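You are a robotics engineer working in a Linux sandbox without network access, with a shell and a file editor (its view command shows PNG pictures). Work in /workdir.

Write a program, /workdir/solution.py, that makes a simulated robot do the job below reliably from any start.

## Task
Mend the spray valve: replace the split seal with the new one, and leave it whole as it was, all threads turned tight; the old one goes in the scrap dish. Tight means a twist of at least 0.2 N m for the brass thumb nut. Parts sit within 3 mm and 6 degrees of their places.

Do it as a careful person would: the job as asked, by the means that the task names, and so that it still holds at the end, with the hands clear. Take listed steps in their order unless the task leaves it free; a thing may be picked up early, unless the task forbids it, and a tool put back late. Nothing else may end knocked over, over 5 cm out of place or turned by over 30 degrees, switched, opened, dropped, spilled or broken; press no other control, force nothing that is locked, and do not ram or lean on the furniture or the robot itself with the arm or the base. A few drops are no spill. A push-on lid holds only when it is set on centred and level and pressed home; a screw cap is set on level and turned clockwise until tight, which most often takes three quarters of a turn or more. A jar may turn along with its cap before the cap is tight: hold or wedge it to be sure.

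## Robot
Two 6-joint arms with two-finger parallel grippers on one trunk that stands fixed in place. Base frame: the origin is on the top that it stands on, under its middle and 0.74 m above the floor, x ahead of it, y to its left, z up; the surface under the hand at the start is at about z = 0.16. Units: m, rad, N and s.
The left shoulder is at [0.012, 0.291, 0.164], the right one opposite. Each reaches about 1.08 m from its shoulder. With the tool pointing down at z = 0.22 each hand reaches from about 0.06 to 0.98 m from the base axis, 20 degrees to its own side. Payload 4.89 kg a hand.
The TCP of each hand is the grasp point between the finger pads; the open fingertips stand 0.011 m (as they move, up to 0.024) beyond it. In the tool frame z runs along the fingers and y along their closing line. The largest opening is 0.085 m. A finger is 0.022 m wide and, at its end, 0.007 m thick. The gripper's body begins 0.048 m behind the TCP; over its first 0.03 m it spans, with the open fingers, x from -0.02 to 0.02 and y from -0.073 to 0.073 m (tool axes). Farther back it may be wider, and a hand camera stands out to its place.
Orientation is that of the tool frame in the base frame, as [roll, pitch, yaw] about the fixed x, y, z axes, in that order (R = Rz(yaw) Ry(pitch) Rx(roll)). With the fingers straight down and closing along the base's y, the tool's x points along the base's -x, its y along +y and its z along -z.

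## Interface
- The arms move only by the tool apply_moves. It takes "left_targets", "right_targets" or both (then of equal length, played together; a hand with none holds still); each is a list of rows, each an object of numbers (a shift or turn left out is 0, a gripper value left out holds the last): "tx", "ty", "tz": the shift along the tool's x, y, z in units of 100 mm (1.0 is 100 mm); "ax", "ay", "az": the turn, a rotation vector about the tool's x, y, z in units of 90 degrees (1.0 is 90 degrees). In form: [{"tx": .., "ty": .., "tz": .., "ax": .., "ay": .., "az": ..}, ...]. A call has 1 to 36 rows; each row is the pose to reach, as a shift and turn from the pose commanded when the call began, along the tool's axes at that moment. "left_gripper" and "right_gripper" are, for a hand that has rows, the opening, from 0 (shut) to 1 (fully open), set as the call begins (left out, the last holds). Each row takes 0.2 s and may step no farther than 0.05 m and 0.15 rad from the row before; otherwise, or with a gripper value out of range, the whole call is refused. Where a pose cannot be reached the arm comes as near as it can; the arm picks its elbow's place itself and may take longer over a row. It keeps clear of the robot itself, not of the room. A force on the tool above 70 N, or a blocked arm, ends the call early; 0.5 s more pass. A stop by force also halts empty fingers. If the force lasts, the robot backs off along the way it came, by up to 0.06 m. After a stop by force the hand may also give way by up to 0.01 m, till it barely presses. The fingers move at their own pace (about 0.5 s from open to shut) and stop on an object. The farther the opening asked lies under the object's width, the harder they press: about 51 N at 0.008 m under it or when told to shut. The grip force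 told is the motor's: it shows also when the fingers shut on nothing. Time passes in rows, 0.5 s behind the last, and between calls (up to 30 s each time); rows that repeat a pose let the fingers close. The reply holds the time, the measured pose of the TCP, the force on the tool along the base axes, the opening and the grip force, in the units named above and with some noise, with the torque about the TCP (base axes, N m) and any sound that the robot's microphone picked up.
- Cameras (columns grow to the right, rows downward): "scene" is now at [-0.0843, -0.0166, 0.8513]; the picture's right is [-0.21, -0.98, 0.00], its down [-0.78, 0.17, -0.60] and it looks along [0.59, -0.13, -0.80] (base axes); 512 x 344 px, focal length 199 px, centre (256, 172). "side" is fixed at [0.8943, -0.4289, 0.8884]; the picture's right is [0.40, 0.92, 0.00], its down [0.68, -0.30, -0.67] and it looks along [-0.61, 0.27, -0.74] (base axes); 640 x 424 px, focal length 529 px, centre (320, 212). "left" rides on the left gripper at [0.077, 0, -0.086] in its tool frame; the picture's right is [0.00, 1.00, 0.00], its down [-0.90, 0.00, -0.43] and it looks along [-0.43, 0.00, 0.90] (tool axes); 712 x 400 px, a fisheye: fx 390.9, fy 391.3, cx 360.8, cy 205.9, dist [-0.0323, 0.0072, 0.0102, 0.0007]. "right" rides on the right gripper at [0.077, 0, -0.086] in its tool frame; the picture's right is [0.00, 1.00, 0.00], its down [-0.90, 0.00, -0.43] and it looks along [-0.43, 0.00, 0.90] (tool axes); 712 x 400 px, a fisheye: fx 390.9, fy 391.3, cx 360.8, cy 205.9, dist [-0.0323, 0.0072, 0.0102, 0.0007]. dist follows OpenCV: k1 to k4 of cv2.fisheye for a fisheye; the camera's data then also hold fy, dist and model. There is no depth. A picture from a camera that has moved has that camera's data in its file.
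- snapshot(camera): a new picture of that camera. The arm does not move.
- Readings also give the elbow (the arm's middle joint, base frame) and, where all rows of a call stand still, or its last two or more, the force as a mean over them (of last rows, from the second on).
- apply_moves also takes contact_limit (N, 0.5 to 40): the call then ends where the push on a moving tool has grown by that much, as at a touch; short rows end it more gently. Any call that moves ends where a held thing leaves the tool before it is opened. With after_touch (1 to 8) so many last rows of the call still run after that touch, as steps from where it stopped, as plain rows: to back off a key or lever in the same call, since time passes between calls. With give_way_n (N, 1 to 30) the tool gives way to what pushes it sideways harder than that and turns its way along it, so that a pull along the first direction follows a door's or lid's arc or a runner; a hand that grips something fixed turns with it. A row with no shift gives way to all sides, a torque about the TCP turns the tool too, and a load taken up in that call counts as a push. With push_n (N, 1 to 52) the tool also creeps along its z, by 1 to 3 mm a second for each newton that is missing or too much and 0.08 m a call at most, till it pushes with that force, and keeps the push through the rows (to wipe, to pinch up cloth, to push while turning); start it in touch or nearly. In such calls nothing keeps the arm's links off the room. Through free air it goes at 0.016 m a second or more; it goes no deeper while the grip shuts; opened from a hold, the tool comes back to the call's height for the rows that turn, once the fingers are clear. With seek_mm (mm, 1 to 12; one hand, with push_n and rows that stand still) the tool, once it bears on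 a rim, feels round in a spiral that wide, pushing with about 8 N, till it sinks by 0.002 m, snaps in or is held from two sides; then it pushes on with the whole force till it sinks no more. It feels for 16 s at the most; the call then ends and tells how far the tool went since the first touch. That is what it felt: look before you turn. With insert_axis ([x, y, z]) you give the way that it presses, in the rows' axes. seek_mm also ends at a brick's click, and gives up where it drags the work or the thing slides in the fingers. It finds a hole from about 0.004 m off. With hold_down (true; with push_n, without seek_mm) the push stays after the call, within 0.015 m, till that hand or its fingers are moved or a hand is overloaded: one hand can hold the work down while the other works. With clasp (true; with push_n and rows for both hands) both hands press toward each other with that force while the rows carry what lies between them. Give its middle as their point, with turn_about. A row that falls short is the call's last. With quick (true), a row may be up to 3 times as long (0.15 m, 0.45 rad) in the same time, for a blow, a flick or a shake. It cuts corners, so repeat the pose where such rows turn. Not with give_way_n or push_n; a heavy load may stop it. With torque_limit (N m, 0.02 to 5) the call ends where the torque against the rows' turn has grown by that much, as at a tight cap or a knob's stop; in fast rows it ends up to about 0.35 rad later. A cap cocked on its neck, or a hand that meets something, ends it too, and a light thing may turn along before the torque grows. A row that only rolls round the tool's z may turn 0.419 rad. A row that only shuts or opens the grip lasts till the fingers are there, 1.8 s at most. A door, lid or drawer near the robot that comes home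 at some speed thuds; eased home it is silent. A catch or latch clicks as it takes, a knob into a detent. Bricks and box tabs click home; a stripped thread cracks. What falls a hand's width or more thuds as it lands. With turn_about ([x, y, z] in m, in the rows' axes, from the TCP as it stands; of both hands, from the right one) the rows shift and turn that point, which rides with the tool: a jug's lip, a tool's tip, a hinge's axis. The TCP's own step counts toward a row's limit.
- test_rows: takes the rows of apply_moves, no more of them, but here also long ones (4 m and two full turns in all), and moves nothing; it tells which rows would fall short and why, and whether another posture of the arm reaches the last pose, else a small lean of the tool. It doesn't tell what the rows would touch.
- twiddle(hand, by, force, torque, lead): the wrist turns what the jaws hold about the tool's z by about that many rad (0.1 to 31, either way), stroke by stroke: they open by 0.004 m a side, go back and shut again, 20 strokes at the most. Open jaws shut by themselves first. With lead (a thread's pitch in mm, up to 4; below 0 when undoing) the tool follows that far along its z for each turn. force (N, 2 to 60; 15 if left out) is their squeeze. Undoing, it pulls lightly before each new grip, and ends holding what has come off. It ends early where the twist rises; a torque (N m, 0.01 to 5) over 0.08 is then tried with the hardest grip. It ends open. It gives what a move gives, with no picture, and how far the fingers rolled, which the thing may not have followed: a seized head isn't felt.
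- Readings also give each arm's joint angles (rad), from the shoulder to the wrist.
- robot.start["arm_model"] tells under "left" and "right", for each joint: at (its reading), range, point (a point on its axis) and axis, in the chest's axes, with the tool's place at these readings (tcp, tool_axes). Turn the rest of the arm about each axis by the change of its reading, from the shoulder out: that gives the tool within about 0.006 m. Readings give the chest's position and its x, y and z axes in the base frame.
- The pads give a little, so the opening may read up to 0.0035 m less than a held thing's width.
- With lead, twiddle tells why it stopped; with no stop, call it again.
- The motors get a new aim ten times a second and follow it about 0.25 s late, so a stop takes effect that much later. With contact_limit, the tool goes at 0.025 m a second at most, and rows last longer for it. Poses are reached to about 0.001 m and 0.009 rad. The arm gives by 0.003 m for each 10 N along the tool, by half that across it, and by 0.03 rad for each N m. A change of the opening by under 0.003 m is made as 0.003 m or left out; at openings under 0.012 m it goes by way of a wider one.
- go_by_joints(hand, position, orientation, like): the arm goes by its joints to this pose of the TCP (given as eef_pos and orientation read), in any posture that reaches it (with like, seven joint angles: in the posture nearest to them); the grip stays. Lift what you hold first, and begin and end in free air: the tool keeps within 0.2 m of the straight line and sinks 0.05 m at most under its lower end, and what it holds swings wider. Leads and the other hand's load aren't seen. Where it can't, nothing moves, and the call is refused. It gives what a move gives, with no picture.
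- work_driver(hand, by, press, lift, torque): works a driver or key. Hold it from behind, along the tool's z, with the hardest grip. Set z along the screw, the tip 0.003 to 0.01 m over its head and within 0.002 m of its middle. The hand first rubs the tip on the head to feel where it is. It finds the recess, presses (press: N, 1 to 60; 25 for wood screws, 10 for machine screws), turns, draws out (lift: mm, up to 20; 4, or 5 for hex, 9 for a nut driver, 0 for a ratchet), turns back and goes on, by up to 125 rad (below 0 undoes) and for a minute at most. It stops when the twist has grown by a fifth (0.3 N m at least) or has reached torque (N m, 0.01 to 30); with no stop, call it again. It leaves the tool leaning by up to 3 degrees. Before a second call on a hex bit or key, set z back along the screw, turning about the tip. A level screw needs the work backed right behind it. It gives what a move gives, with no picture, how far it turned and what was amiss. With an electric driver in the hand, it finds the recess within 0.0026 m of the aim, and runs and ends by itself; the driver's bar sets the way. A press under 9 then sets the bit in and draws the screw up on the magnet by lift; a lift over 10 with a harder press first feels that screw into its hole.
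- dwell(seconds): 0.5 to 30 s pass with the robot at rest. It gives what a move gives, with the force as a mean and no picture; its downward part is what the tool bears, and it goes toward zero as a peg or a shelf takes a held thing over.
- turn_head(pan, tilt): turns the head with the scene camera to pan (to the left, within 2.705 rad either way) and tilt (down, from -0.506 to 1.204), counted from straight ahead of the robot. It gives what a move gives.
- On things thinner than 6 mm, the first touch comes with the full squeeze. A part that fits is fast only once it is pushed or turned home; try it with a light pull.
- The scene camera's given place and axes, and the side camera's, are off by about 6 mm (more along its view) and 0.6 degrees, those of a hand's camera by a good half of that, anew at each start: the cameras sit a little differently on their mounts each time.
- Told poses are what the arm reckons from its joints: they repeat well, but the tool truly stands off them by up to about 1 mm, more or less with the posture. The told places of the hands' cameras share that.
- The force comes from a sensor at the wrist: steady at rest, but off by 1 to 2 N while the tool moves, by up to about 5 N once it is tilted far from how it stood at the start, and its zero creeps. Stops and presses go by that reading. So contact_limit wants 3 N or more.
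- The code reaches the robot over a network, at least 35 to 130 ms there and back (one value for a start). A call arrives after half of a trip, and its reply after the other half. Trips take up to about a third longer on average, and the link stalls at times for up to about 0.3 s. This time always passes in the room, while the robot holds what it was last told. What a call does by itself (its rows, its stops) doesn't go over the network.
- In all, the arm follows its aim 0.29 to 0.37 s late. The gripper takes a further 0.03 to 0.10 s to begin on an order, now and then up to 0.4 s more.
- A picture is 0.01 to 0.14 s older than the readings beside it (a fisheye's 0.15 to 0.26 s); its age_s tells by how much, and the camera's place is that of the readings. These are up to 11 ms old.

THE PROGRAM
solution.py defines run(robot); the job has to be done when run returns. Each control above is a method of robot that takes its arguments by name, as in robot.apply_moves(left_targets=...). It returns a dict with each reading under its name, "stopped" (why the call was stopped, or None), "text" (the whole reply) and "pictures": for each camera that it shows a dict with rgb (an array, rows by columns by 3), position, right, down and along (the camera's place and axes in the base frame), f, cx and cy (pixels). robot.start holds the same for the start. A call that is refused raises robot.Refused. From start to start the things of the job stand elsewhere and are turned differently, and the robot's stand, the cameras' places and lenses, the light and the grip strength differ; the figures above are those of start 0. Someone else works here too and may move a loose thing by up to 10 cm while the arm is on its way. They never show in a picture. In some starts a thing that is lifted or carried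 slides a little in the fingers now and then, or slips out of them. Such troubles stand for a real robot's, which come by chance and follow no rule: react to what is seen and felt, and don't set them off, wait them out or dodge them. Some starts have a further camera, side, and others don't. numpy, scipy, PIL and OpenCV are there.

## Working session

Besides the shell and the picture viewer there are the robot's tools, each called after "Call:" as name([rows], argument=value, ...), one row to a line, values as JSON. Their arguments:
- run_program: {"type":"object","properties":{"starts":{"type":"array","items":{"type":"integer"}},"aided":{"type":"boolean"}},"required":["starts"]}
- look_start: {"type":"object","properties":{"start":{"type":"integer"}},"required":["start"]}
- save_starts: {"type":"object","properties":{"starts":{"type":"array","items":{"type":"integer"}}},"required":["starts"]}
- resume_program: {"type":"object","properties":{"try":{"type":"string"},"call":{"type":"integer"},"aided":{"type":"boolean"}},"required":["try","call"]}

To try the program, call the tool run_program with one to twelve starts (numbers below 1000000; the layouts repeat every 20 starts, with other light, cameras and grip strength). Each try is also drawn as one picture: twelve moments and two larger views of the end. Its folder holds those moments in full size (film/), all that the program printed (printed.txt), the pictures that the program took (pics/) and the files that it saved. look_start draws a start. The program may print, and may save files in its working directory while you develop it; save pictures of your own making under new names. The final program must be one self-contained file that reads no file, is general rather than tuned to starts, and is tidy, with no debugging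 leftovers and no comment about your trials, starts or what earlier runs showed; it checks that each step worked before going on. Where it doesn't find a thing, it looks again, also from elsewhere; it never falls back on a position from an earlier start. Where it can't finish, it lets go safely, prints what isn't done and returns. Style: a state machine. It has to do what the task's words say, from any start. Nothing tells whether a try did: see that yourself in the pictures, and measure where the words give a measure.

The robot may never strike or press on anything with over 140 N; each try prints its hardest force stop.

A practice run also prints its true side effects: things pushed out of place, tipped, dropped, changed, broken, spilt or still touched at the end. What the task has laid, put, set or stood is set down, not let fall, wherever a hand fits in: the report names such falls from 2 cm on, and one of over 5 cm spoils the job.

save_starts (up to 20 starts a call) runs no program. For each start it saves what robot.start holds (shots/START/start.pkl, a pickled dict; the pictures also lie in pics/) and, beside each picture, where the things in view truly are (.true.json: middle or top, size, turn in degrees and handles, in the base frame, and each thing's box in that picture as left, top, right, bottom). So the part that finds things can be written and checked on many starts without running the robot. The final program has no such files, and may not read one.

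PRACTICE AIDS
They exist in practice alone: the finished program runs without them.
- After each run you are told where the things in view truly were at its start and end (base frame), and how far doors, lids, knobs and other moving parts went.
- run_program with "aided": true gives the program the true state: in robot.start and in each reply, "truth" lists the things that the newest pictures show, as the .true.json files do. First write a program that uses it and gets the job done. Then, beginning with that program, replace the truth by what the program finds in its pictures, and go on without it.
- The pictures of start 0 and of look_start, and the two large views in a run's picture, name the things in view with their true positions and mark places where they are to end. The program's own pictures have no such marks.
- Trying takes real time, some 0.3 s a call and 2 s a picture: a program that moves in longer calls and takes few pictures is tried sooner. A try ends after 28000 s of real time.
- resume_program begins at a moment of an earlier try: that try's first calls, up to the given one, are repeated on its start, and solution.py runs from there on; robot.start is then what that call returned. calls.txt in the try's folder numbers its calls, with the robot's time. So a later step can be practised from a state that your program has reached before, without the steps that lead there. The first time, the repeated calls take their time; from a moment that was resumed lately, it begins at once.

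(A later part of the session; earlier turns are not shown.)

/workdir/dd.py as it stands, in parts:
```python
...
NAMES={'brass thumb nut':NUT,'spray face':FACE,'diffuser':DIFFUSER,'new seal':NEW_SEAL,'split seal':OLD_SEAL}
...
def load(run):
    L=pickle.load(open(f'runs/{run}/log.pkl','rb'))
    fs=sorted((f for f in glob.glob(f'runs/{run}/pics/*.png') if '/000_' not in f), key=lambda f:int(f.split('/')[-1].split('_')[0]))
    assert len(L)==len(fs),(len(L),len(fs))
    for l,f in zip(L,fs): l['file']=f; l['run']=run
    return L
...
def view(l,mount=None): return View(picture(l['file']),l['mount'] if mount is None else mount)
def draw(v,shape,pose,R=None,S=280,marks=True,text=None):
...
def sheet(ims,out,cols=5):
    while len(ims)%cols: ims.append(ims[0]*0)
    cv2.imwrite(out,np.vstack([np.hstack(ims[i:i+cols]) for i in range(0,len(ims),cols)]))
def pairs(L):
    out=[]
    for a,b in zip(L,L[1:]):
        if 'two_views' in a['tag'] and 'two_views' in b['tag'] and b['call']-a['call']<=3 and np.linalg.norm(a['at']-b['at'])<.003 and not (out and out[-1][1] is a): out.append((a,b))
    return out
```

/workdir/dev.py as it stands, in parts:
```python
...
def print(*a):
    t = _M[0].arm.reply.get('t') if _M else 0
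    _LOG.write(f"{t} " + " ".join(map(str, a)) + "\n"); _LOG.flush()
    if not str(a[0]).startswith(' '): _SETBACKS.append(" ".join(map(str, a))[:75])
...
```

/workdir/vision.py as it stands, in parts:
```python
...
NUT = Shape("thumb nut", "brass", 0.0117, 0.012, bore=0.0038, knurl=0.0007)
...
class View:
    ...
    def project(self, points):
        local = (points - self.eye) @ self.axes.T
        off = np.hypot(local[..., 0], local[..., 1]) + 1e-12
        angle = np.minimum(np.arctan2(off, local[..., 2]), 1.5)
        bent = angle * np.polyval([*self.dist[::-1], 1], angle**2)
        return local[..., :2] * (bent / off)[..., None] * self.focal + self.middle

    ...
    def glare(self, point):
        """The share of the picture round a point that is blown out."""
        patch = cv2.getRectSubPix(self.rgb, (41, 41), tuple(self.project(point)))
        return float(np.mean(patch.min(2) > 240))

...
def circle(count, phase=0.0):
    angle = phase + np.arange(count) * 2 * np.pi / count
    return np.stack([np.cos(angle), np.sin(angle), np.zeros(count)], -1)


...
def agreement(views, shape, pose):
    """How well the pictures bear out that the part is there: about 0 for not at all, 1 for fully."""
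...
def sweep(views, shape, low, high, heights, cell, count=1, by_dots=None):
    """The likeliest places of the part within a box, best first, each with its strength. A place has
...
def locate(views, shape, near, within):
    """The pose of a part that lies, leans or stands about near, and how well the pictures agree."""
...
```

```bash
cd /workdir; cat runs/019_start14/log.txt | cut -c1-200 | grep -v "^[0-9.]*       [0-9]* .* q[-0-9.]*  $" | sed -n '1,260p'
```

```text
251.9       159 [199.8 120.6 165.0] F[-0.3, -0.8, 0.8] T0.01 w0.0704 g0.2 q0.716  {'heard': 'thud'}
254.5  DROPPED split seal
254.5 lay (split seal): dropped on purpose
254.5  == recover split seal call 160
255.4  == find split seal call 161
262.9    examine [200.0 120.0 4.5] -> [199.8 120.7 5.7] t0 mark 0.59 true [201.0 121.0 5.0] t0 pic 169
269.2    dish [369.4 143.9 0.0] true [0.37, 0.144, 0.013]
269.2  == grasp split seal call 171
269.2    plan [199.8 120.7 26.9] [ 0.  0. -0.]
279.3    close split seal [0.1 0.2 -0.7] mark 0.38
279.3    close split seal [0.1 0.2 -0.7] mark 0.38
284.2  == lay split seal call 179
286.3    dish [369.2 144.0 0.0] true [0.37, 0.144, 0.013]
295.1       184 [368.4 144.7 31.3] F[-0.1, -0.6, 0.9] T0.02 w0.0248 g6.5 q0.401 6 (left hand): the force on the too 
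300.1  == find split seal call 186
305.7    examine [368.6 144.2 8.9] -> [368.3 144.9 9.6] t0 mark 0.84 true [369.0 145.0 9.0] t0 pic 192
308.4    dish [369.2 144.0 0.0] true [0.37, 0.144, 0.013]
308.4  == find new seal call 194
315.6    examine [288.0 -286.0 12.5] -> [288.4 -285.7 12.9] t0 mark 0.89 true [289.0 -286.0 13.0] t0 pic 200
315.6  == grasp new seal call 200
315.6    plan [288.4 -285.7 33.8] [ 0.  0. -0.]
325.8    close new seal [0.6 -0.3 -0.8] mark 0.78
325.8    close new seal [0.6 -0.3 -0.8] mark 0.78
335.3  DROPPED new seal
335.3 fit (new seal): dropped on purpose
335.3  == recover new seal call 211
336.2  == find new seal call 212
341.4    examine [288.4 -285.7 4.5] -> [275.9 -272.6 11.4] t0 mark 0.03 true [267.0 -247.0 13.0] t180 pic 218
372.3    examine [266.0 -246.0 13.0] -> [266.2 -246.9 12.8] t0 mark 0.88 true [267.0 -247.0 13.0] t180 pic 240
372.3  == grasp new seal call 240
372.3    plan [266.2 -246.9 33.7] [ 0.  0. -0.]
382.6    close new seal [0.3 -0.1 -0.7] mark 0.79
382.6    close new seal [0.3 -0.1 -0.7] mark 0.79
387.3  == fit new seal call 248
389.1    track True [280.5 -96.1 96.8]
389.1    stud [280.5 -96.1 96.8] pic 250
389.1    held [-1.4 -2.3 20.1] ok True true [317.0 -97.0 144.0] t180 w0.0296 g1.7
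391.2       253 [278.5 -93.3 121.9] F[-0.2, -0.8, 0.9] T0.02 w0.0335 g19.2 q0.929 8 (left hand): the force on the too 
395.2  == find new seal call 255
400.9    examine [279.9 -95.6 101.8] -> [280.2 -92.7 98.6] t15 mark 0.62 true [281.0 -93.0 99.0] t165 pic 261
400.9  == grasp new seal call 261
400.9    plan [279.7 -87.3 118.7] [-1.47 -0.27  0.  ]
410.5    close new seal [0.2 -0.4 -0.2] mark 0.35
410.5    close new seal [0.2 -0.4 -0.3] mark 0.35
411.7       268 [279.5 -87.5 147.0] F[-0.4, -1.3, 0.4] T0.03 w0.0296 g3.2 q-0.607 7 (left hand): the held thing left  
413.4 grasp (new seal): it did not come up
413.4  == recover new seal call 268
414.7  == fit new seal call 269
418.5    track True [280.4 -96.6 96.8]
418.5    stud [280.4 -96.6 96.8] pic 271
418.5    held [1.2 -0.4 21.1] ok True true [316.0 -96.0 142.0] t179 w0.0296 g2.6
420.5       274 [281.5 -96.5 116.6] F[-0.8, -1.3, 2.0] T0.03 w0.0348 g23.7 q0.92 9 (left hand): the force on the too 
424.9  == find new seal call 276
430.5    examine [280.3 -96.9 95.5] -> [280.8 -96.3 94.9] t0 mark 0.62 true [282.0 -97.0 95.0] t180 pic 282
430.5  == find diffuser call 282
444.3    examine [250.9 109.1 4.6] -> [250.8 109.3 4.7] t0 mark 0.96 true [252.0 109.0 5.0] t0 pic 292
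444.3  == grasp diffuser call 292
444.3    plan [250.8 109.3 24.9] [ 0.  0. -0.]
457.2    close diffuser [0.3 -0.6 -0.1] mark 0.80
457.2    close diffuser [0.3 -0.6 -0.1] mark 0.80
463.5       302 [250.1 109.6 165.6] F[0.3, -1.3, 0.9] T-0.05 w0.0704 g0.1 q0.391  {'heard': 'thud'}
466.8  DROPPED diffuser
466.8 fit (diffuser): dropped on purpose
466.8  == recover diffuser call 303
467.6  == find diffuser call 304
475.2    examine [250.8 109.3 4.5] -> [255.8 111.3 20.5] t0 mark 0.00 true [155.0 106.0 5.0] t0 pic 312
511.7    examine [249.0 1.0 133.0] -> [238.8 1.5 120.6] t0 mark 0.13 true [155.0 106.0 5.0] t0 pic 334
518.7    examine [271.0 -91.0 117.0] -> [284.6 -111.0 132.5] t0 mark 0.14 true [155.0 106.0 5.0] t0 pic 339
526.0    examine [422.0 -103.0 133.0] -> [420.0 -104.4 135.3] t0 mark 0.17 true [155.0 106.0 5.0] t0 pic 344
526.0 find (diffuser): it is not seen
526.0  == recover diffuser call 344
530.1  == find diffuser call 346
538.5    examine [250.8 109.3 4.5] -> [255.8 114.3 10.5] t0 mark 0.00 true [155.0 106.0 5.0] t0 pic 354
575.1    examine [250.0 2.0 133.0] -> [232.5 21.4 143.9] t0 mark 0.11 true [155.0 106.0 5.0] t0 pic 376
582.5    examine [445.0 -99.0 101.0] -> [466.6 -95.8 118.0] t0 mark 0.16 true [155.0 106.0 5.0] t0 pic 381
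589.6    examine [271.0 -91.0 117.0] -> [270.7 -91.6 115.6] t0 mark 0.15 true [155.0 106.0 5.0] t0 pic 386
589.6 find (diffuser): it is not seen
589.6  == recover diffuser call 386
593.9  == find diffuser call 388
605.0    examine [250.8 109.3 4.5] -> [253.8 114.3 18.5] t0 mark 0.00 true [155.0 106.0 5.0] t0 pic 398
646.9    examine [260.0 5.0 133.0] -> [244.4 12.3 114.5] t0 mark 0.17 true [155.0 106.0 5.0] t0 pic 424
655.4    examine [438.0 -92.0 117.0] -> [433.8 -76.6 123.1] t0 mark 0.21 true [155.0 106.0 5.0] t0 pic 429
655.4 find (diffuser): it is not seen
655.4  == recover diffuser call 429
660.0  == find diffuser call 431
668.5    examine [250.8 109.3 4.5] -> [251.2 126.0 16.5] t0 mark 0.00 true [155.0 106.0 5.0] t0 pic 439
709.5    examine [260.0 5.0 133.0] -> [245.1 11.7 118.8] t0 mark 0.16 true [155.0 106.0 5.0] t0 pic 465
717.9    examine [271.0 -91.0 117.0] -> [272.1 -91.4 114.9] t0 mark 0.27 true [155.0 106.0 5.0] t0 pic 470
717.9 find (diffuser): it is not seen
717.9  == recover diffuser call 470
722.0  == find diffuser call 472
730.1    examine [250.8 109.3 4.5] -> [231.7 131.7 21.4] t0 mark 0.00 true [155.0 106.0 5.0] t0 pic 480
772.2    examine [250.0 1.0 133.0] -> [240.7 10.3 119.6] t0 mark 0.12 true [155.0 106.0 5.0] t0 pic 506
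780.8    examine [271.0 -91.0 117.0] -> [271.1 -91.5 116.2] t0 mark 0.14 true [155.0 106.0 5.0] t0 pic 511
780.8 find (diffuser): it is not seen
780.8  == recover diffuser call 511
785.4  == find diffuser call 513
793.7    examine [250.8 109.3 4.5] -> [262.8 124.3 8.5] t0 mark 0.00 true [155.0 106.0 5.0] t0 pic 521
831.7    examine [445.0 -99.0 101.0] -> [468.1 -96.3 114.9] t0 mark 0.18 true [155.0 106.0 5.0] t0 pic 543
839.4    examine [271.0 -99.0 125.0] -> [250.5 -90.8 131.2] t0 mark 0.17 true [155.0 106.0 5.0] t0 pic 548
846.6    examine [260.0 6.0 133.0] -> [242.8 15.3 126.8] t0 mark 0.22 true [155.0 106.0 5.0] t0 pic 553
854.0    examine [427.0 -52.0 133.0] -> [437.2 -55.8 117.1] t0 mark 0.16 true [155.0 106.0 5.0] t0 pic 558
854.0 find (diffuser): it is not seen
854.0  == recover diffuser call 558
858.2  == find diffuser call 560
865.7    examine [250.8 109.3 4.5] -> [256.8 124.3 14.5] t0 mark 0.00 true [155.0 106.0 5.0] t0 pic 568
907.1    examine [249.0 2.0 133.0] -> [240.8 9.1 119.4] t0 mark 0.16 true [155.0 106.0 5.0] t0 pic 594
915.8    examine [445.0 -99.0 101.0] -> [437.6 -79.3 120.9] t0 mark 0.15 true [155.0 106.0 5.0] t0 pic 599
923.6    examine [207.0 14.0 133.0] -> [215.3 12.9 118.2] t0 mark 0.12 true [155.0 106.0 5.0] t0 pic 604
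931.0    examine [271.0 -91.0 117.0] -> [272.2 -91.2 114.8] t0 mark 0.27 true [155.0 106.0 5.0] t0 pic 609
931.0 find (diffuser): it is not seen
931.0  == recover diffuser call 609
935.4  == find diffuser call 611
943.6    examine [250.8 109.3 4.5] -> [256.8 113.3 6.5] t0 mark 0.00 true [155.0 106.0 5.0] t0 pic 619
981.1    examine [250.0 1.0 133.0] -> [240.1 12.9 123.8] t0 mark 0.21 true [155.0 106.0 5.0] t0 pic 641
988.1    examine [271.0 -91.0 117.0] -> [271.3 -91.5 115.7] t0 mark 0.18 true [155.0 106.0 5.0] t0 pic 646
995.9    examine [445.0 -99.0 101.0] -> [452.5 -82.9 91.7] t0 mark 0.16 true [155.0 106.0 5.0] t0 pic 651
995.9 find (diffuser): it is not seen
995.9  == recover diffuser call 651
1000.6  == find diffuser call 653
1009.2    examine [250.8 109.3 4.5] -> [230.8 128.3 20.5] t0 mark 0.00 true [155.0 106.0 5.0] t0 pic 661
1047.0    examine [436.0 -89.0 117.0] -> [434.7 -76.7 126.9] t0 mark 0.20 true [155.0 106.0 5.0] t0 pic 683
1054.3    examine [254.0 -17.0 117.0] -> [234.1 -5.0 116.6] t0 mark 0.16 true [155.0 106.0 5.0] t0 pic 688
1054.3 find (diffuser): it is not seen
1054.3  == recover diffuser call 688
1058.6  == find diffuser call 690
1065.8    examine [250.8 109.3 4.5] -> [251.8 127.3 20.5] t0 mark 0.00 true [155.0 106.0 5.0] t0 pic 698
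1104.0    examine [442.0 -88.0 109.0] -> [442.1 -86.3 110.0] t0 mark 0.12 true [155.0 106.0 5.0] t0 pic 720
1111.9    examine [249.0 2.0 133.0] -> [228.6 18.8 148.3] t0 mark 0.11 true [155.0 106.0 5.0] t0 pic 725
1119.2    examine [271.0 -91.0 117.0] -> [271.3 -91.5 115.5] t0 mark 0.19 true [155.0 106.0 5.0] t0 pic 730
1119.2 find (diffuser): it is not seen
1119.2  == recover diffuser call 730
1123.7  == find diffuser call 732
1131.8    examine [250.8 109.3 4.5] -> [267.8 125.3 18.5] t0 mark 0.00 true [155.0 106.0 5.0] t0 pic 740
1169.7    examine [154.0 105.0 5.0] -> [153.8 105.4 5.6] t0 mark 0.96 true [155.0 106.0 5.0] t0 pic 764
1169.7  == grasp diffuser call 764
1169.7    plan [153.8 105.4 25.8] [ 0.  0. -0.]
1182.0    close diffuser [0.4 0.3 -1.5] mark 0.80
1182.0    close diffuser [0.4 0.3 -1.5] mark 0.80
1186.9  == fit diffuser call 772
1189.3    track True [280.5 -96.5 96.8]
1189.3    stud [280.5 -96.5 96.8] pic 774
1189.3    held [-0.5 -0.0 20.7] ok True true [317.0 -96.0 144.0] t0 w0.0372 g18.9
1191.6       777 [280.1 -96.2 124.1] F[-1.5, -0.9, 1.7] T0.01 w0.0372 g18.8 q0.932 7 (left hand): the force on the too 
1196.2  == find diffuser call 779
1201.8    examine [280.6 -96.2 103.4] -> [280.5 -95.9 103.4] t0 mark 0.84 true [281.0 -96.0 104.0] t0 pic 785
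1201.8  == find spray face call 785
1208.3    examine [349.0 -239.1 18.0] -> [348.8 -239.0 18.3] t0 mark 0.87 true [350.0 -239.0 18.0] t0 pic 791
1208.3  == grasp spray face call 791
1208.3    plan [348.8 -239.0 34.3] [ 0.  0. -0.]
1218.7    close spray face [0.4 -0.3 -0.5] mark 0.70
1218.7    close spray face [0.4 -0.3 -0.5] mark 0.70
1226.1       801 [349.1 -239.0 165.0] F[0.3, -2.1, 1.3] T-0.18 w0.07 g0.1 q0.55  {'heard': 'thud'}
1229.8  DROPPED spray face
1229.8 fit (spray face): dropped on purpose
1229.8  == recover spray face call 802
1230.7  == find spray face call 803
1235.7    examine [348.8 -239.0 10.5] -> [331.5 -242.4 -7.8] t0 mark 0.02 true [302.0 -242.0 18.0] t0 pic 809
1265.8    examine [300.0 -242.0 21.0] -> [300.9 -242.0 18.3] t0 mark 0.88 true [302.0 -242.0 18.0] t0 pic 831
1265.8  == grasp spray face call 831
1265.8    plan [300.9 -242.0 34.3] [ 0.  0. -0.]
1276.2    close spray face [0.4 -0.4 -0.3] mark 0.73
1276.2    close spray face [0.4 -0.4 -0.3] mark 0.73
1281.4  == fit spray face call 839
1283.2    track True [280.5 -96.0 103.5]
1283.2    stud [280.1 -96.9 114.2] pic 841
1283.2    held [0.4 0.2 16.0] ok True true [316.0 -97.0 149.0] t0 w0.0512 g17.3
1286.8       844 [280.9 -97.6 116.3] F[-1.2, -0.5, 2.3] T0.03 w0.0512 g17.8 q0.929 9 (left hand): the force on the too 
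1291.5  == find spray face call 846
1297.1    examine [280.5 -97.4 100.3] -> [280.4 -97.3 100.6] t0 mark 0.85 true [281.0 -98.0 101.0] t0 pic 852
1297.1  == find thumb nut call 852
1303.2    examine [199.8 -180.5 5.6] -> [200.0 -180.6 5.4] t0 mark 0.40 true [201.0 -181.0 6.0] t0 pic 858
1303.2  == grasp thumb nut call 858
1303.2    plan [200.0 -180.6 25.6] [ 0.  0. -0.]
1315.3    close thumb nut [-0.8 -0.3 1.6] mark 0.66
1315.3    close thumb nut [-0.8 -0.3 1.5] mark 0.65
1322.1       868 [199.6 -180.1 165.4] F[0.5, -1.2, 1.4] T-0.06 w0.0704 g0.0 q0.639  {'heard': 'thud'}
1326.0  DROPPED thumb nut
1326.0 fit (thumb nut): dropped on purpose
1326.0  == recover thumb nut call 869
1326.8  == find thumb nut call 870
1334.3    examine [200.0 -180.6 6.0] -> [180.0 -200.6 6.0] t0 mark 0.00 true [128.0 -181.0 6.0] t180 pic 878
1365.0    examine [126.0 -180.0 5.0] -> [126.7 -180.6 8.8] t0 mark 0.84 true [128.0 -181.0 6.0] t180 pic 902
1365.0  == grasp thumb nut call 902
1365.0    plan [126.7 -180.6 29.0] [ 0.  0. -0.]
1377.0    close thumb nut [-1.5 0.2 -0.4] mark 0.71
1377.0    close thumb nut [-1.5 0.2 -0.4] mark 0.71
1381.7  == fit thumb nut call 910
1383.9    track True [280.4 -97.3 100.5]
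1383.9    stud [279.8 -96.8 114.2] pic 912
1383.9    held [-0.7 -0.0 23.0] ok True true [317.0 -96.0 141.0] t180 w0.0256 g48.4
1387.2  == engage thumb nut call 914
1388.4 engage (thumb nut): the thread does not take
1388.4  == recover thumb nut call 915
1389.7  == fit thumb nut call 916
1390.9    track True [280.4 -97.2 100.5]
1390.9    stud [280.0 -96.7 114.2] pic 918
1390.9    held [-0.7 -0.0 22.7] ok True true [316.0 -96.0 142.0] t180 w0.0256 g47.8
1394.2  == engage thumb nut call 920
1395.5 engage (thumb nut): the thread does not take
1395.5  == recover thumb nut call 921
1396.7  == lay thumb nut call 922
1396.7    park [200.0 -180.0 6.0] -0.00
1398.2       924 [198.8 -179.7 29.4] F[-1.7, -0.2, 2.0] T0.02 w0.0256 g47.9 q1.119 29 (left hand): the force on the to 
1408.0  == find thumb nut call 926
1413.6    examine [199.5 -179.7 6.7] -> [199.4 -179.6 6.8] t180 mark 0.35 true [201.0 -180.0 6.0] t180 pic 932
1413.6  == grasp thumb nut call 932
1413.6    plan [210.1 -189.0 23.6] [-0.72  1.05 -0.54]
1429.7    close thumb nut [1.7 -1.6 3.2] mark 0.45
1429.7    close thumb nut [1.6 -1.5 2.8] mark 0.46
1437.6  == lay thumb nut call 941
1437.6    park [200.0 -180.0 6.0] -0.00
1439.6       943 [182.4 -180.4 25.8] F[-2.2, -0.3, 1.1] T0.0 w0.0252 g47.6 q1.319 32 (left hand): the force on the to 
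1449.4  == find thumb nut call 945
1456.0    examine [199.9 -180.6 12.2] -> [202.7 -183.2 14.0] t73 mark 0.47 true [201.0 -184.0 12.0] t90 pic 951
1456.0  == grasp thumb nut call 951
1456.0    plan [209.9 -182.9 30.7] [ 0.05  0.41 -0.52]
1469.2    close thumb nut [-0.8 -0.1 4.2] mark 0.42
1469.2    close thumb nut [-0.7 -0.1 4.0] mark 0.43
1476.7  == lay thumb nut call 960
1476.7    park [200.0 -180.0 6.0] -0.00
1477.6       962 [191.0 -179.8 30.6] F[-2.4, -0.5, 2.0] T0.0 w0.026 g47.9 q1.295 32 (left hand): the force on the to 
1487.4  == find thumb nut call 964
1496.1    examine [200.0 -180.0 14.5] -> [197.4 -179.9 8.5] t0 mark 0.74 true [199.0 -180.0 6.0] t0 pic 972
1496.1  == grasp thumb nut call 972
1496.1    plan [197.4 -179.9 28.7] [ 0.  0. -0.]
1508.2    close thumb nut [-0.3 0.2 -1.3] mark 0.63
1508.2    close thumb nut [-0.3 0.2 -1.3] mark 0.63
1512.8  == fit thumb nut call 980
1514.7    track True [280.4 -97.1 100.5]
1514.7    stud [279.9 -96.7 114.2] pic 982
1514.7    held [-0.9 0.3 23.0] ok True true [317.0 -97.0 143.0] t0 w0.026 g48.0
1518.1  == engage thumb nut call 984
1518.1       985 [279.3 -96.8 145.2] F[-1.6, -0.1, 2.0] T0.01 w0.026 g47.9 q0.927 3 (left hand): the force on the too 
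1525.8       987 [281.6 -97.1 144.9] F[-1.5, -0.8, 1.3] T0.04 w0.026 g47.8 q-2.475 4 (left hand): the force on the too 
1529.4  == screw thumb nut call 989
1538.2    track True [280.1 -97.5 100.5]
1543.2    close spray face [0.4 0.2 -0.2] mark 0.52
1543.2    close spray face [0.4 0.2 -0.2] mark 0.52
1601.0       1028 [279.8 -97.4 138.0] F[-2.0, -1.1, 2.0] T-0.06 w0.0248 g47.7 q1.845 4 (left hand): the torque grew by t 
1620.4 twists [ 0.13  0.07  0.09  0.16  0.05  0.01 -0.04  0.1   0.18  0.24  0.26  0.27
  0.34  0.41]
1622.5  == find thumb nut call 1047
1627.5    examine [280.1 -97.5 117.0] -> [279.9 -97.0 117.1] t0 mark 0.54 true [281.0 -97.0 117.0] t0 pic 1053
1627.5  == find split seal call 1053
1636.2    examine [368.3 144.9 9.6] -> [368.3 144.9 9.6] t0 mark 0.80 true [369.0 145.0 9.0] t0 pic 1059
1638.8    dish [369.0 143.9 0.0] true [0.37, 0.144, 0.013]
1638.8  == finish split seal call 1061
1641.8 The valve is mended and the split seal is in the dish.
1648.3    close split seal [1.0 0.3 -0.6] mark 0.87
1648.3    close split seal [1.3 0.6 -0.9] mark 0.87
1652.0 Traceback (most recent call last):
  File "solution.py", line 1256, in run
    (_HOOK or Mender.run)(m)
    ~~~~~~~~~~~~~~~~~~~~~^^^
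  File "solution.py", line 1285, in _HOOK
    _undo_test(m)
    ~~~~~~~~~~^^^
  File "solution.py", line 1265, in _undo_test
    arm.go(yaw=first + 1, rest=2); zero = arm.read("wrist_torque")[2]; m.grip_nut(); T = []
```

```bash
cd /workdir && cat > t_a.py <<'EOF'
from dd import *
L=load('019_start14')
ims=[]
P=np.array([.155,.106,.009])
for l in L:
    if 313<l['call']<331 and 'overview' in l['tag'][:3]:
        v=view(l); p=v.project(P); print(l['call'],l['at'],p.round(),v.glare(P))
        im=cv2.imread(l['file']); cv2.circle(im,tuple(p.astype(int)),30,(0,0,255),1); ims.append(im)
sheet(ims[:8],'v/a.png',2)
EOF
python3 t_a.py
```

```text
315 [0.3283 0.2698 0.2503] [211. 110.] 0.003569303985722784
317 [0.329  0.0701 0.2509] [399. 105.] 0.5086258179654968
319 [ 0.3294 -0.13    0.2498] [574. 116.] 0.010707911957168352
321 [ 0.3304 -0.3295  0.2503] [686. 132.] 0.045211183819155266
323 [ 0.3302 -0.3294  0.2507] [722.  30.] 0.0
325 [ 0.3299 -0.1296  0.2499] [603. -10.] 0.15585960737656157
327 [0.3291 0.0704 0.2502] [405. -40.] 1.0
329 [0.3286 0.2699 0.2502] [186. -24.] 0.6829268292682927
```

View /workdir/v/a.png

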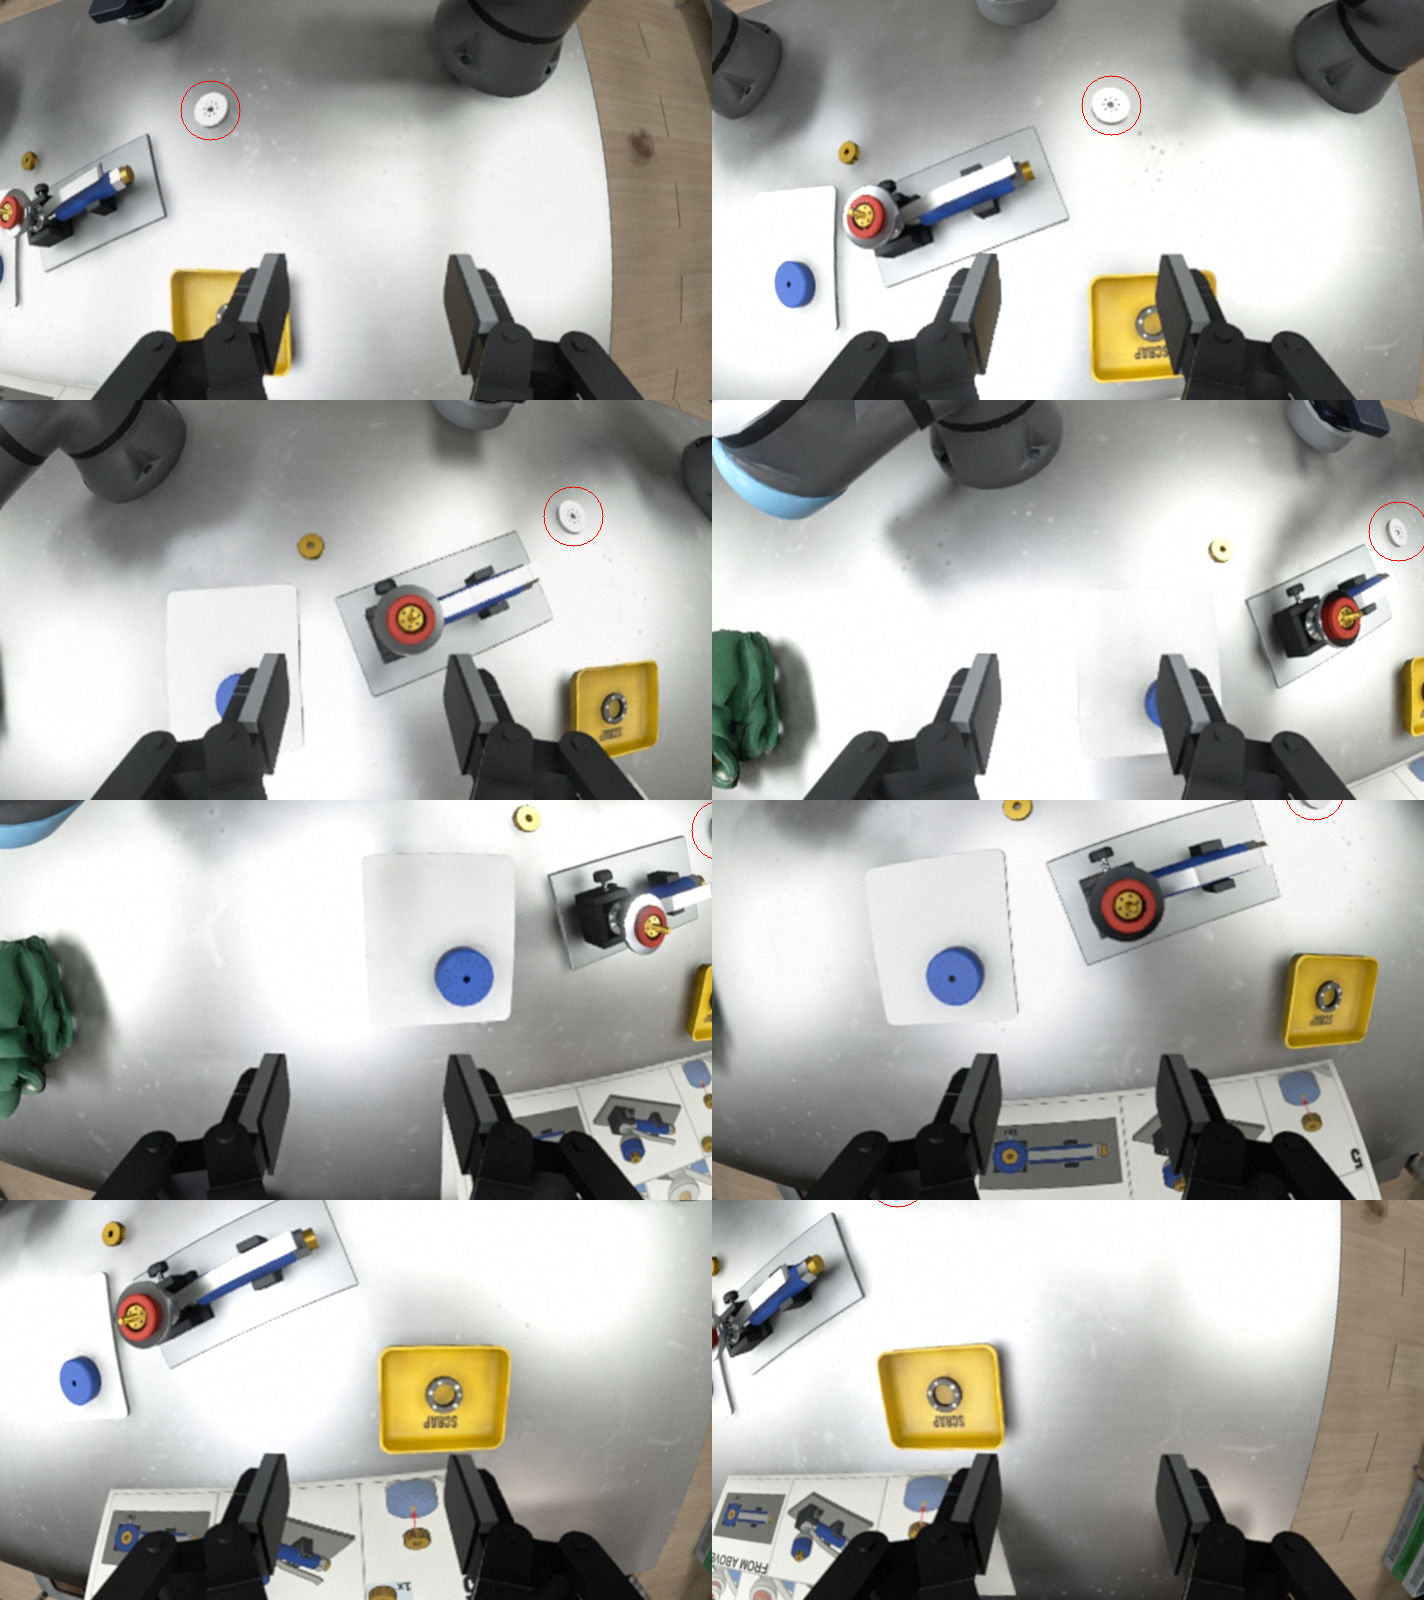

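```bash
cd /workdir && cat > t_search.py <<'EOF'
from dd import *
import sys,time
BENCH=(np.array([0.03,-0.55]),np.array([0.52,0.45]))
def groups(run):
    L=[l for l in load(run) if 'overview' in l['tag'][:3] and 'survey' not in l['tag']]
    return [L[i:i+8] for i in range(0,len(L)-7,8)]
def cases():
    for r in sorted(glob.glob('runs/01[4-9]_*')+glob.glob('runs/02*')):
        try: G=groups(r[5:])
        except Exception as e: continue
        if r[5:8]=='019': G=[G[i] for i in (0,1,4,-2,-1)]
        for g in G:
            T={}
            for l in g: T.update(l['truth'])
            yield r[5:],g,T
if __name__=='__main__':
  for run,g,T in cases():
    V=[view(l) for l in g]
    for n,sh in NAMES.items():
        if n not in T or T[n]['centre'][2]>.05: continue
        c=np.array(T[n]['centre']); t=time.time()
        P=sweep(V,sh,*BENCH,sh.height/2+np.array([0,.004,.008]),.002,count=6)
        d=[np.linalg.norm(p[:2]-c[:2])<.008 for p,s in P]
        print(run,g[0]['call'],n,c,' '.join(f"{'*' if k else ''}{s:.2f}" for (p,s),k in zip(P,d)),f'{time.time()-t:.1f}s')
EOF
python3 t_search.py
```

```text
014_start0 100 brass thumb nut [0.23  0.05  0.006] *0.99 0.78 0.61 0.51 0.51 0.50 0.3s
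014_start0 100 new seal [ 0.27  -0.272  0.013] *0.88 0.14 0.12 0.10 0.10 0.09 0.2s
014_start0 224 brass thumb nut [0.23  0.05  0.006] *0.99 0.79 0.65 0.63 0.56 0.51 0.3s
014_start0 224 spray face [ 0.348 -0.251  0.018] *0.99 0.41 0.36 0.32 0.30 0.26 0.3s
014_start0 224 diffuser [ 0.19  -0.19   0.005] *0.15 0.05 0.05 0.05 0.05 0.05 1.9s
014_start0 224 split seal [0.324 0.148 0.009] *0.96 0.43 0.38 0.30 0.29 0.29 0.6s
014_start0 321 brass thumb nut [0.23  0.05  0.006] *0.99 0.75 0.62 0.52 0.51 0.50 0.3s
014_start0 321 split seal [0.324 0.148 0.009] *0.96 0.33 0.29 0.28 0.27 0.26 0.6s
014_start0 364 split seal [0.324 0.148 0.009] *0.95 0.36 0.31 0.29 0.28 0.26 0.6s
014_start0 458 split seal [0.324 0.148 0.009] *0.95 0.34 0.30 0.29 0.29 0.26 0.6s
014_start0 508 split seal [0.324 0.148 0.009] *0.95 0.35 0.31 0.29 0.27 0.27 0.6s
014_start0 558 split seal [0.324 0.148 0.009] *0.95 0.32 0.28 0.28 0.27 0.27 0.6s
014_start0 603 split seal [0.324 0.148 0.009] *0.96 0.35 0.30 0.28 0.27 0.27 0.6s
014_start0 648 split seal [0.324 0.148 0.009] *0.96 0.34 0.32 0.29 0.28 0.26 0.6s
014_start0 693 split seal [0.324 0.148 0.009] *0.95 0.35 0.31 0.28 0.27 0.26 0.6s
014_start0 743 split seal [0.324 0.148 0.009] *0.96 0.34 0.29 0.28 0.27 0.27 0.6s
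014_start0 793 split seal [0.324 0.148 0.009] *0.96 0.34 0.29 0.28 0.28 0.27 0.7s
014_start0 838 split seal [0.324 0.148 0.009] *0.96 0.34 0.28 0.28 0.27 0.27 0.6s
014_start15 100 brass thumb nut [ 0.229 -0.04   0.006] *0.98 0.65 0.53 0.52 0.51 0.51 0.3s
014_start15 100 new seal [ 0.339 -0.121  0.01 ] *0.85 0.13 0.12 0.12 0.10 0.09 0.2s
014_start15 258 brass thumb nut [ 0.229 -0.04   0.006] *0.98 0.64 0.52 0.52 0.52 0.51 0.3s
014_start15 258 spray face [0.22  0.039 0.01 ] *0.99 0.32 0.27 0.22 0.19 0.19 0.3s
014_start15 258 diffuser [ 0.28  -0.17   0.013] *0.23 0.08 0.08 0.07 0.07 0.06 1.9s
014_start15 258 split seal [0.337 0.268 0.009] *0.94 0.41 0.40 0.36 0.35 0.34 0.6s
014_start15 341 brass thumb nut [ 0.229 -0.04   0.006] *0.98 0.64 0.53 0.52 0.52 0.52 0.3s
014_start15 341 spray face [0.194 0.118 0.01 ] *0.99 0.33 0.28 0.23 0.20 0.19 0.2s
014_start15 341 split seal [0.337 0.268 0.009] *0.93 0.40 0.38 0.34 0.30 0.28 0.6s
014_start15 390 brass thumb nut [ 0.229 -0.04   0.006] *0.98 0.62 0.56 0.52 0.51 0.51 0.3s
014_start15 390 split seal [0.337 0.268 0.009] *0.94 0.40 0.35 0.24 0.24 0.24 0.6s
014_start15 448 split seal [0.337 0.268 0.009] *0.93 0.42 0.35 0.25 0.25 0.24 0.6s
014_start15 542 split seal [0.337 0.268 0.009] *0.94 0.40 0.34 0.26 0.26 0.25 0.6s
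014_start15 631 split seal [0.337 0.268 0.009] *0.94 0.39 0.33 0.26 0.25 0.24 0.6s
014_start15 725 split seal [0.337 0.268 0.009] *0.94 0.40 0.33 0.28 0.26 0.25 0.6s
014_start15 775 split seal [0.337 0.268 0.009] *0.94 0.40 0.33 0.27 0.25 0.25 0.6s
014_start15 864 split seal [0.337 0.268 0.009] *0.95 0.40 0.36 0.27 0.25 0.23 0.6s
014_start15 958 split seal [0.337 0.268 0.009] *0.94 0.40 0.32 0.28 0.25 0.24 0.6s
014_start15 1043 split seal [0.337 0.268 0.009] *0.94 0.40 0.34 0.27 0.26 0.24 0.6s
014_start15 1137 split seal [0.337 0.268 0.009] *0.94 0.39 0.30 0.26 0.25 0.25 0.6s
014_start15 1226 split seal [0.337 0.268 0.009] *0.94 0.41 0.36 0.26 0.25 0.24 0.6s
014_start15 1320 split seal [0.337 0.268 0.009] *0.94 0.38 0.31 0.27 0.25 0.24 0.6s
014_start15 1409 split seal [0.337 0.268 0.009] *0.94 0.38 0.31 0.24 0.24 0.24 0.6s
014_start15 1503 split seal [0.337 0.268 0.009] *0.95 0.41 0.34 0.27 0.25 0.24 0.6s
014_start15 1592 split seal [0.337 0.268 0.009] *0.94 0.40 0.33 0.25 0.24 0.24 0.6s
014_start15 1686 split seal [0.337 0.268 0.009] *0.94 0.39 0.32 0.25 0.25 0.24 0.6s
014_start15 1736 split seal [0.337 0.268 0.009] *0.94 0.39 0.31 0.27 0.26 0.25 0.6s
014_start15 1825 split seal [0.337 0.268 0.009] *0.93 0.40 0.35 0.25 0.25 0.25 0.6s
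014_start8 100 brass thumb nut [ 0.241 -0.169  0.006] *0.99 0.82 0.78 0.55 0.53 0.52 0.3s
014_start8 100 new seal [ 0.199 -0.323  0.013] *0.85 0.13 0.13 0.11 0.10 0.09 0.2s
014_start8 240 brass thumb nut [ 0.241 -0.169  0.006] *1.00 0.81 0.79 0.56 0.54 0.52 0.3s
014_start8 240 spray face [ 0.259 -0.279  0.018] *1.00 0.57 0.53 0.50 0.37 0.35 0.2s
014_start8 240 diffuser [ 0.301 -0.12   0.005] *0.19 0.07 0.06 0.06 0.05 0.05 1.9s
014_start8 240 split seal [0.204 0.103 0.009] *0.93 0.48 0.46 0.36 0.32 0.30 0.6s
015_start2 255 brass thumb nut [ 0.26  -0.28   0.014] *1.00 0.83 0.55 0.53 0.52 0.51 0.3s
015_start2 255 split seal [0.229 0.104 0.009] *0.94 0.42 0.28 0.27 0.26 0.25 0.6s
015_start3 229 brass thumb nut [0.241 0.01  0.006] *0.97 0.55 0.54 0.52 0.52 0.49 0.3s
015_start3 229 spray face [ 0.219 -0.13   0.01 ] *0.99 0.56 0.50 0.29 0.19 0.16 0.3s
015_start3 229 diffuser [0.216 0.151 0.005] *0.25 0.04 0.04 0.04 0.04 0.04 1.8s
015_start3 229 split seal [0.338 0.229 0.009] *0.95 0.46 0.34 0.29 0.29 0.27 0.5s
015_start4 91 brass thumb nut [ 0.341 -0.144  0.006] *1.00 0.83 0.81 0.57 0.57 0.56 0.3s
015_start4 91 new seal [ 0.283 -0.312  0.013] 0.78 0.13 0.12 0.08 0.08 0.07 0.2s
015_start9 191 brass thumb nut [ 0.303 -0.261  0.014] *0.96 0.83 0.55 0.53 0.53 0.53 0.3s
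015_start9 191 spray face [ 0.23  -0.281  0.018] *1.00 0.40 0.36 0.30 0.26 0.22 0.3s
015_start9 191 diffuser [0.22  0.05  0.005] *0.16 0.05 0.05 0.05 0.05 0.05 1.8s
015_start9 191 new seal [ 0.272 -0.314  0.013] *0.86 0.13 0.12 0.10 0.08 0.08 0.2s
015_start9 191 split seal [0.274 0.171 0.009] *0.93 0.42 0.38 0.35 0.27 0.26 0.6s
019_start14 221 brass thumb nut [ 0.201 -0.181  0.006] *0.99 0.66 0.59 0.59 0.52 0.52 0.3s
019_start14 221 spray face [ 0.35  -0.239  0.018] *0.99 0.42 0.40 0.21 0.18 0.16 0.2s
019_start14 221 diffuser [0.252 0.109 0.005] *0.15 0.05 0.04 0.04 0.04 0.04 1.8s
019_start14 221 new seal [ 0.267 -0.247  0.013] *0.86 0.13 0.12 0.10 0.09 0.08 0.3s
019_start14 221 split seal [0.369 0.145 0.009] *0.96 0.44 0.43 0.31 0.31 0.30 0.6s
019_start14 315 brass thumb nut [ 0.201 -0.181  0.006] *0.99 0.66 0.65 0.55 0.55 0.52 0.3s
019_start14 315 spray face [ 0.35  -0.239  0.018] *0.99 0.42 0.40 0.21 0.17 0.17 0.3s
019_start14 315 diffuser [0.155 0.106 0.005] *0.06 0.05 0.05 0.05 0.04 0.04 1.8s
019_start14 315 split seal [0.369 0.145 0.009] *0.94 0.42 0.35 0.30 0.28 0.28 0.5s
019_start14 442 brass thumb nut [ 0.201 -0.181  0.006] *0.99 0.66 0.58 0.55 0.53 0.52 0.3s
019_start14 442 spray face [ 0.35  -0.239  0.018] *0.99 0.41 0.41 0.21 0.17 0.16 0.3s
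019_start14 442 diffuser [0.155 0.106 0.005] *0.07 0.05 0.04 0.04 0.04 0.04 1.8s
019_start14 442 split seal [0.369 0.145 0.009] *0.96 0.44 0.37 0.28 0.28 0.27 0.5s
019_start14 812 brass thumb nut [ 0.201 -0.181  0.006] *0.99 0.67 0.64 0.63 0.58 0.53 0.3s
019_start14 812 spray face [ 0.302 -0.242  0.018] *0.99 0.43 0.41 0.21 0.17 0.13 0.3s
019_start14 812 split seal [0.369 0.145 0.009] *0.93 0.42 0.32 0.30 0.28 0.26 0.5s
019_start14 881 brass thumb nut [ 0.128 -0.181  0.006] *0.99 0.67 0.65 0.58 0.54 0.53 0.3s
019_start14 881 split seal [0.369 0.145 0.009] *0.95 0.43 0.29 0.25 0.24 0.23 0.6s
```

```bash
cd /workdir && cat > t_a.py <<'EOF'
from dd import *
ims=[]
for run in ['019_start14','015_start4','017_start4','017_start13']+[r[5:] for r in sorted(glob.glob('runs/015_*'))]:
  L=load(run)
  for a,b in pairs(L):
    if a['part']!='thumb nut' or 'examine' not in a['tag']: continue
    T=b['truth'].get('brass thumb nut') or a['truth'].get('brass thumb nut')
    if not T: continue
    c=np.array(T['centre'])
    if np.linalg.norm(c[:2]-a['at'][:2])>.02 or c[2]>.05: continue
    V=[view(a),view(b)]
    p,m=locate(V,NUT,c+[.001,0,.001],.02)
    ms=[agreement([v],NUT,p) for v in V]
    print(run,a['call'],np.round((p.centre-c)*1e3,1),round(np.degrees(p.tilt)),T.get('tilt'),np.round(ms,2),[round(v.glare(c),2) for v in V])
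    if m<.62 and len(ims)<20: ims+= [draw(v,NUT,p,marks=k==0 or True,text=f'{run[4:]} {a["call"]} {mm:.2f}') for k,(v,mm) in enumerate(zip(V,ms))]
sheet(ims,'v/a.png',4)
EOF
python3 t_a.py
```

```text
019_start14 856 [-1.1  0.4 -0.5] 0 0 [0.   0.81] [0.24, 0.0]
019_start14 898 [-0.9  0.8  0.6] 0 180 [0.   0.82] [0.48, 0.0]
019_start14 930 [-1.6  0.3  0.8] 0 180 [0.   0.71] [0.28, 0.0]
019_start14 949 [1.6 0.8 1.7] 74 90 [0.48 0.41] [0.0, 0.28]
019_start14 968 [-0.9  0.6 -1.2] 0 0 [0.76 0.  ] [0.0, 0.39]
015_start4 108 [-0.   0.1  2. ] 0 180 [0.2  0.87] [0.65, 0.0]
015_start4 280 [0.4 0.1 0.1] 0 180 [0.91 0.  ] [0.0, 0.0]
017_start4 88 [ 0.2 -0.5  0.7] 0 0 [0.81 0.2 ] [0.0, 0.62]
017_start4 313 [ 0.3 -0.3 -0.4] 0 0 [0.84 0.22] [0.03, 0.67]
017_start13 88 [ 0.1 -0.5  0.1] 0 0 [0.75 0.04] [0.0, 0.0]
017_start13 254 [-0.  -0.7  1. ] 0 0 [0.3  0.78] [0.08, 0.01]
015_start1 88 [ 0.5 -0.3 -0.3] 0 0 [0.23 0.85] [0.0, 0.0]
015_start1 250 [ 0.7 -0.4 -0.6] 0 0 [0.   0.87] [0.68, 0.0]
015_start10 88 [-0.5 -0.3 -1.1] 0 0 [0.79 0.  ] [0.0, 0.68]
015_start10 380 [-1.2 -0.4  1.2] 0 0 [0.82 0.  ] [0.0, 0.66]
015_start11 88 [-0.3 -0.7 -0.6] 0 0 [0.9 0. ] [0.0, 0.17]
015_start11 269 [ 0.3 -0.6 -1.9] 0 0 [0.84 0.  ] [0.0, 0.16]
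015_start12 88 [ 0.6  0.6 -0.4] 0 0 [0.9 0. ] [0.0, 0.76]
015_start12 260 [0.6 0.7 0.2] 0 0 [0.92 0.  ] [0.0, 0.73]
015_start2 88 [ 0.6 -0.  -0.3] 0 0 [0.   0.72] [0.02, 0.0]
015_start2 250 [ 0.3 -0.4  0.1] 121 0 [0.28 0.61] [0.0, 0.0]
015_start2 272 [ 0.7 -0.1 -0.3] 0 0 [0.   0.69] [0.04, 0.0]
015_start2 282 [ 0.7 -0.  -0.2] 0 0 [0.   0.83] [0.02, 0.0]
015_start29 88 [ 0.6  1.3 -0.7] 0 0 [0.74 0.  ] [0.0, 0.38]
015_start29 274 [ 0.8  1.4 -0.9] 0 0 [0.65 0.  ] [0.0, 0.58]
015_start3 88 [-0.9 -0.2  0.3] 0 0 [0.83 0.  ] [0.0, 0.11]
015_start3 304 [-1.  -0.2  0.7] 0 0 [0.   0.81] [0.66, 0.0]
015_start4 108 [-0.   0.1  2. ] 0 180 [0.2  0.87] [0.65, 0.0]
015_start4 280 [0.4 0.1 0.1] 0 180 [0.91 0.  ] [0.0, 0.0]
015_start5 88 [-1.6  0.7 -0. ] 0 0 [0.86 0.  ] [0.0, 0.63]
015_start5 274 [-1.7  0.4  0.1] 0 0 [0.   0.89] [0.72, 0.0]
015_start6 88 [-0.5 -0.2 -0.9] 0 0 [0.83 0.2 ] [0.0, 0.32]
015_start6 252 [-0.4 -0.1 -0.8] 0 0 [0.79 0.19] [0.0, 0.69]
015_start6 268 [ 0.2  0.4 -0.9] 0 0 [0.   0.84] [0.7, 0.0]
015_start7 88 [ 1.1  0.4 -3.4] 0 0 [0.81 0.  ] [0.04, 0.73]
015_start7 267 [ 0.  -0.1  0.2] 0 0 [0.87 0.  ] [0.01, 0.76]
015_start9 88 [-0.5  0.1  0.3] 120 0 [0.56 0.35] [0.0, 0.02]
015_start9 289 [-0.4  0.2  0.7] 0 0 [0.   0.79] [0.0, 0.0]
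```

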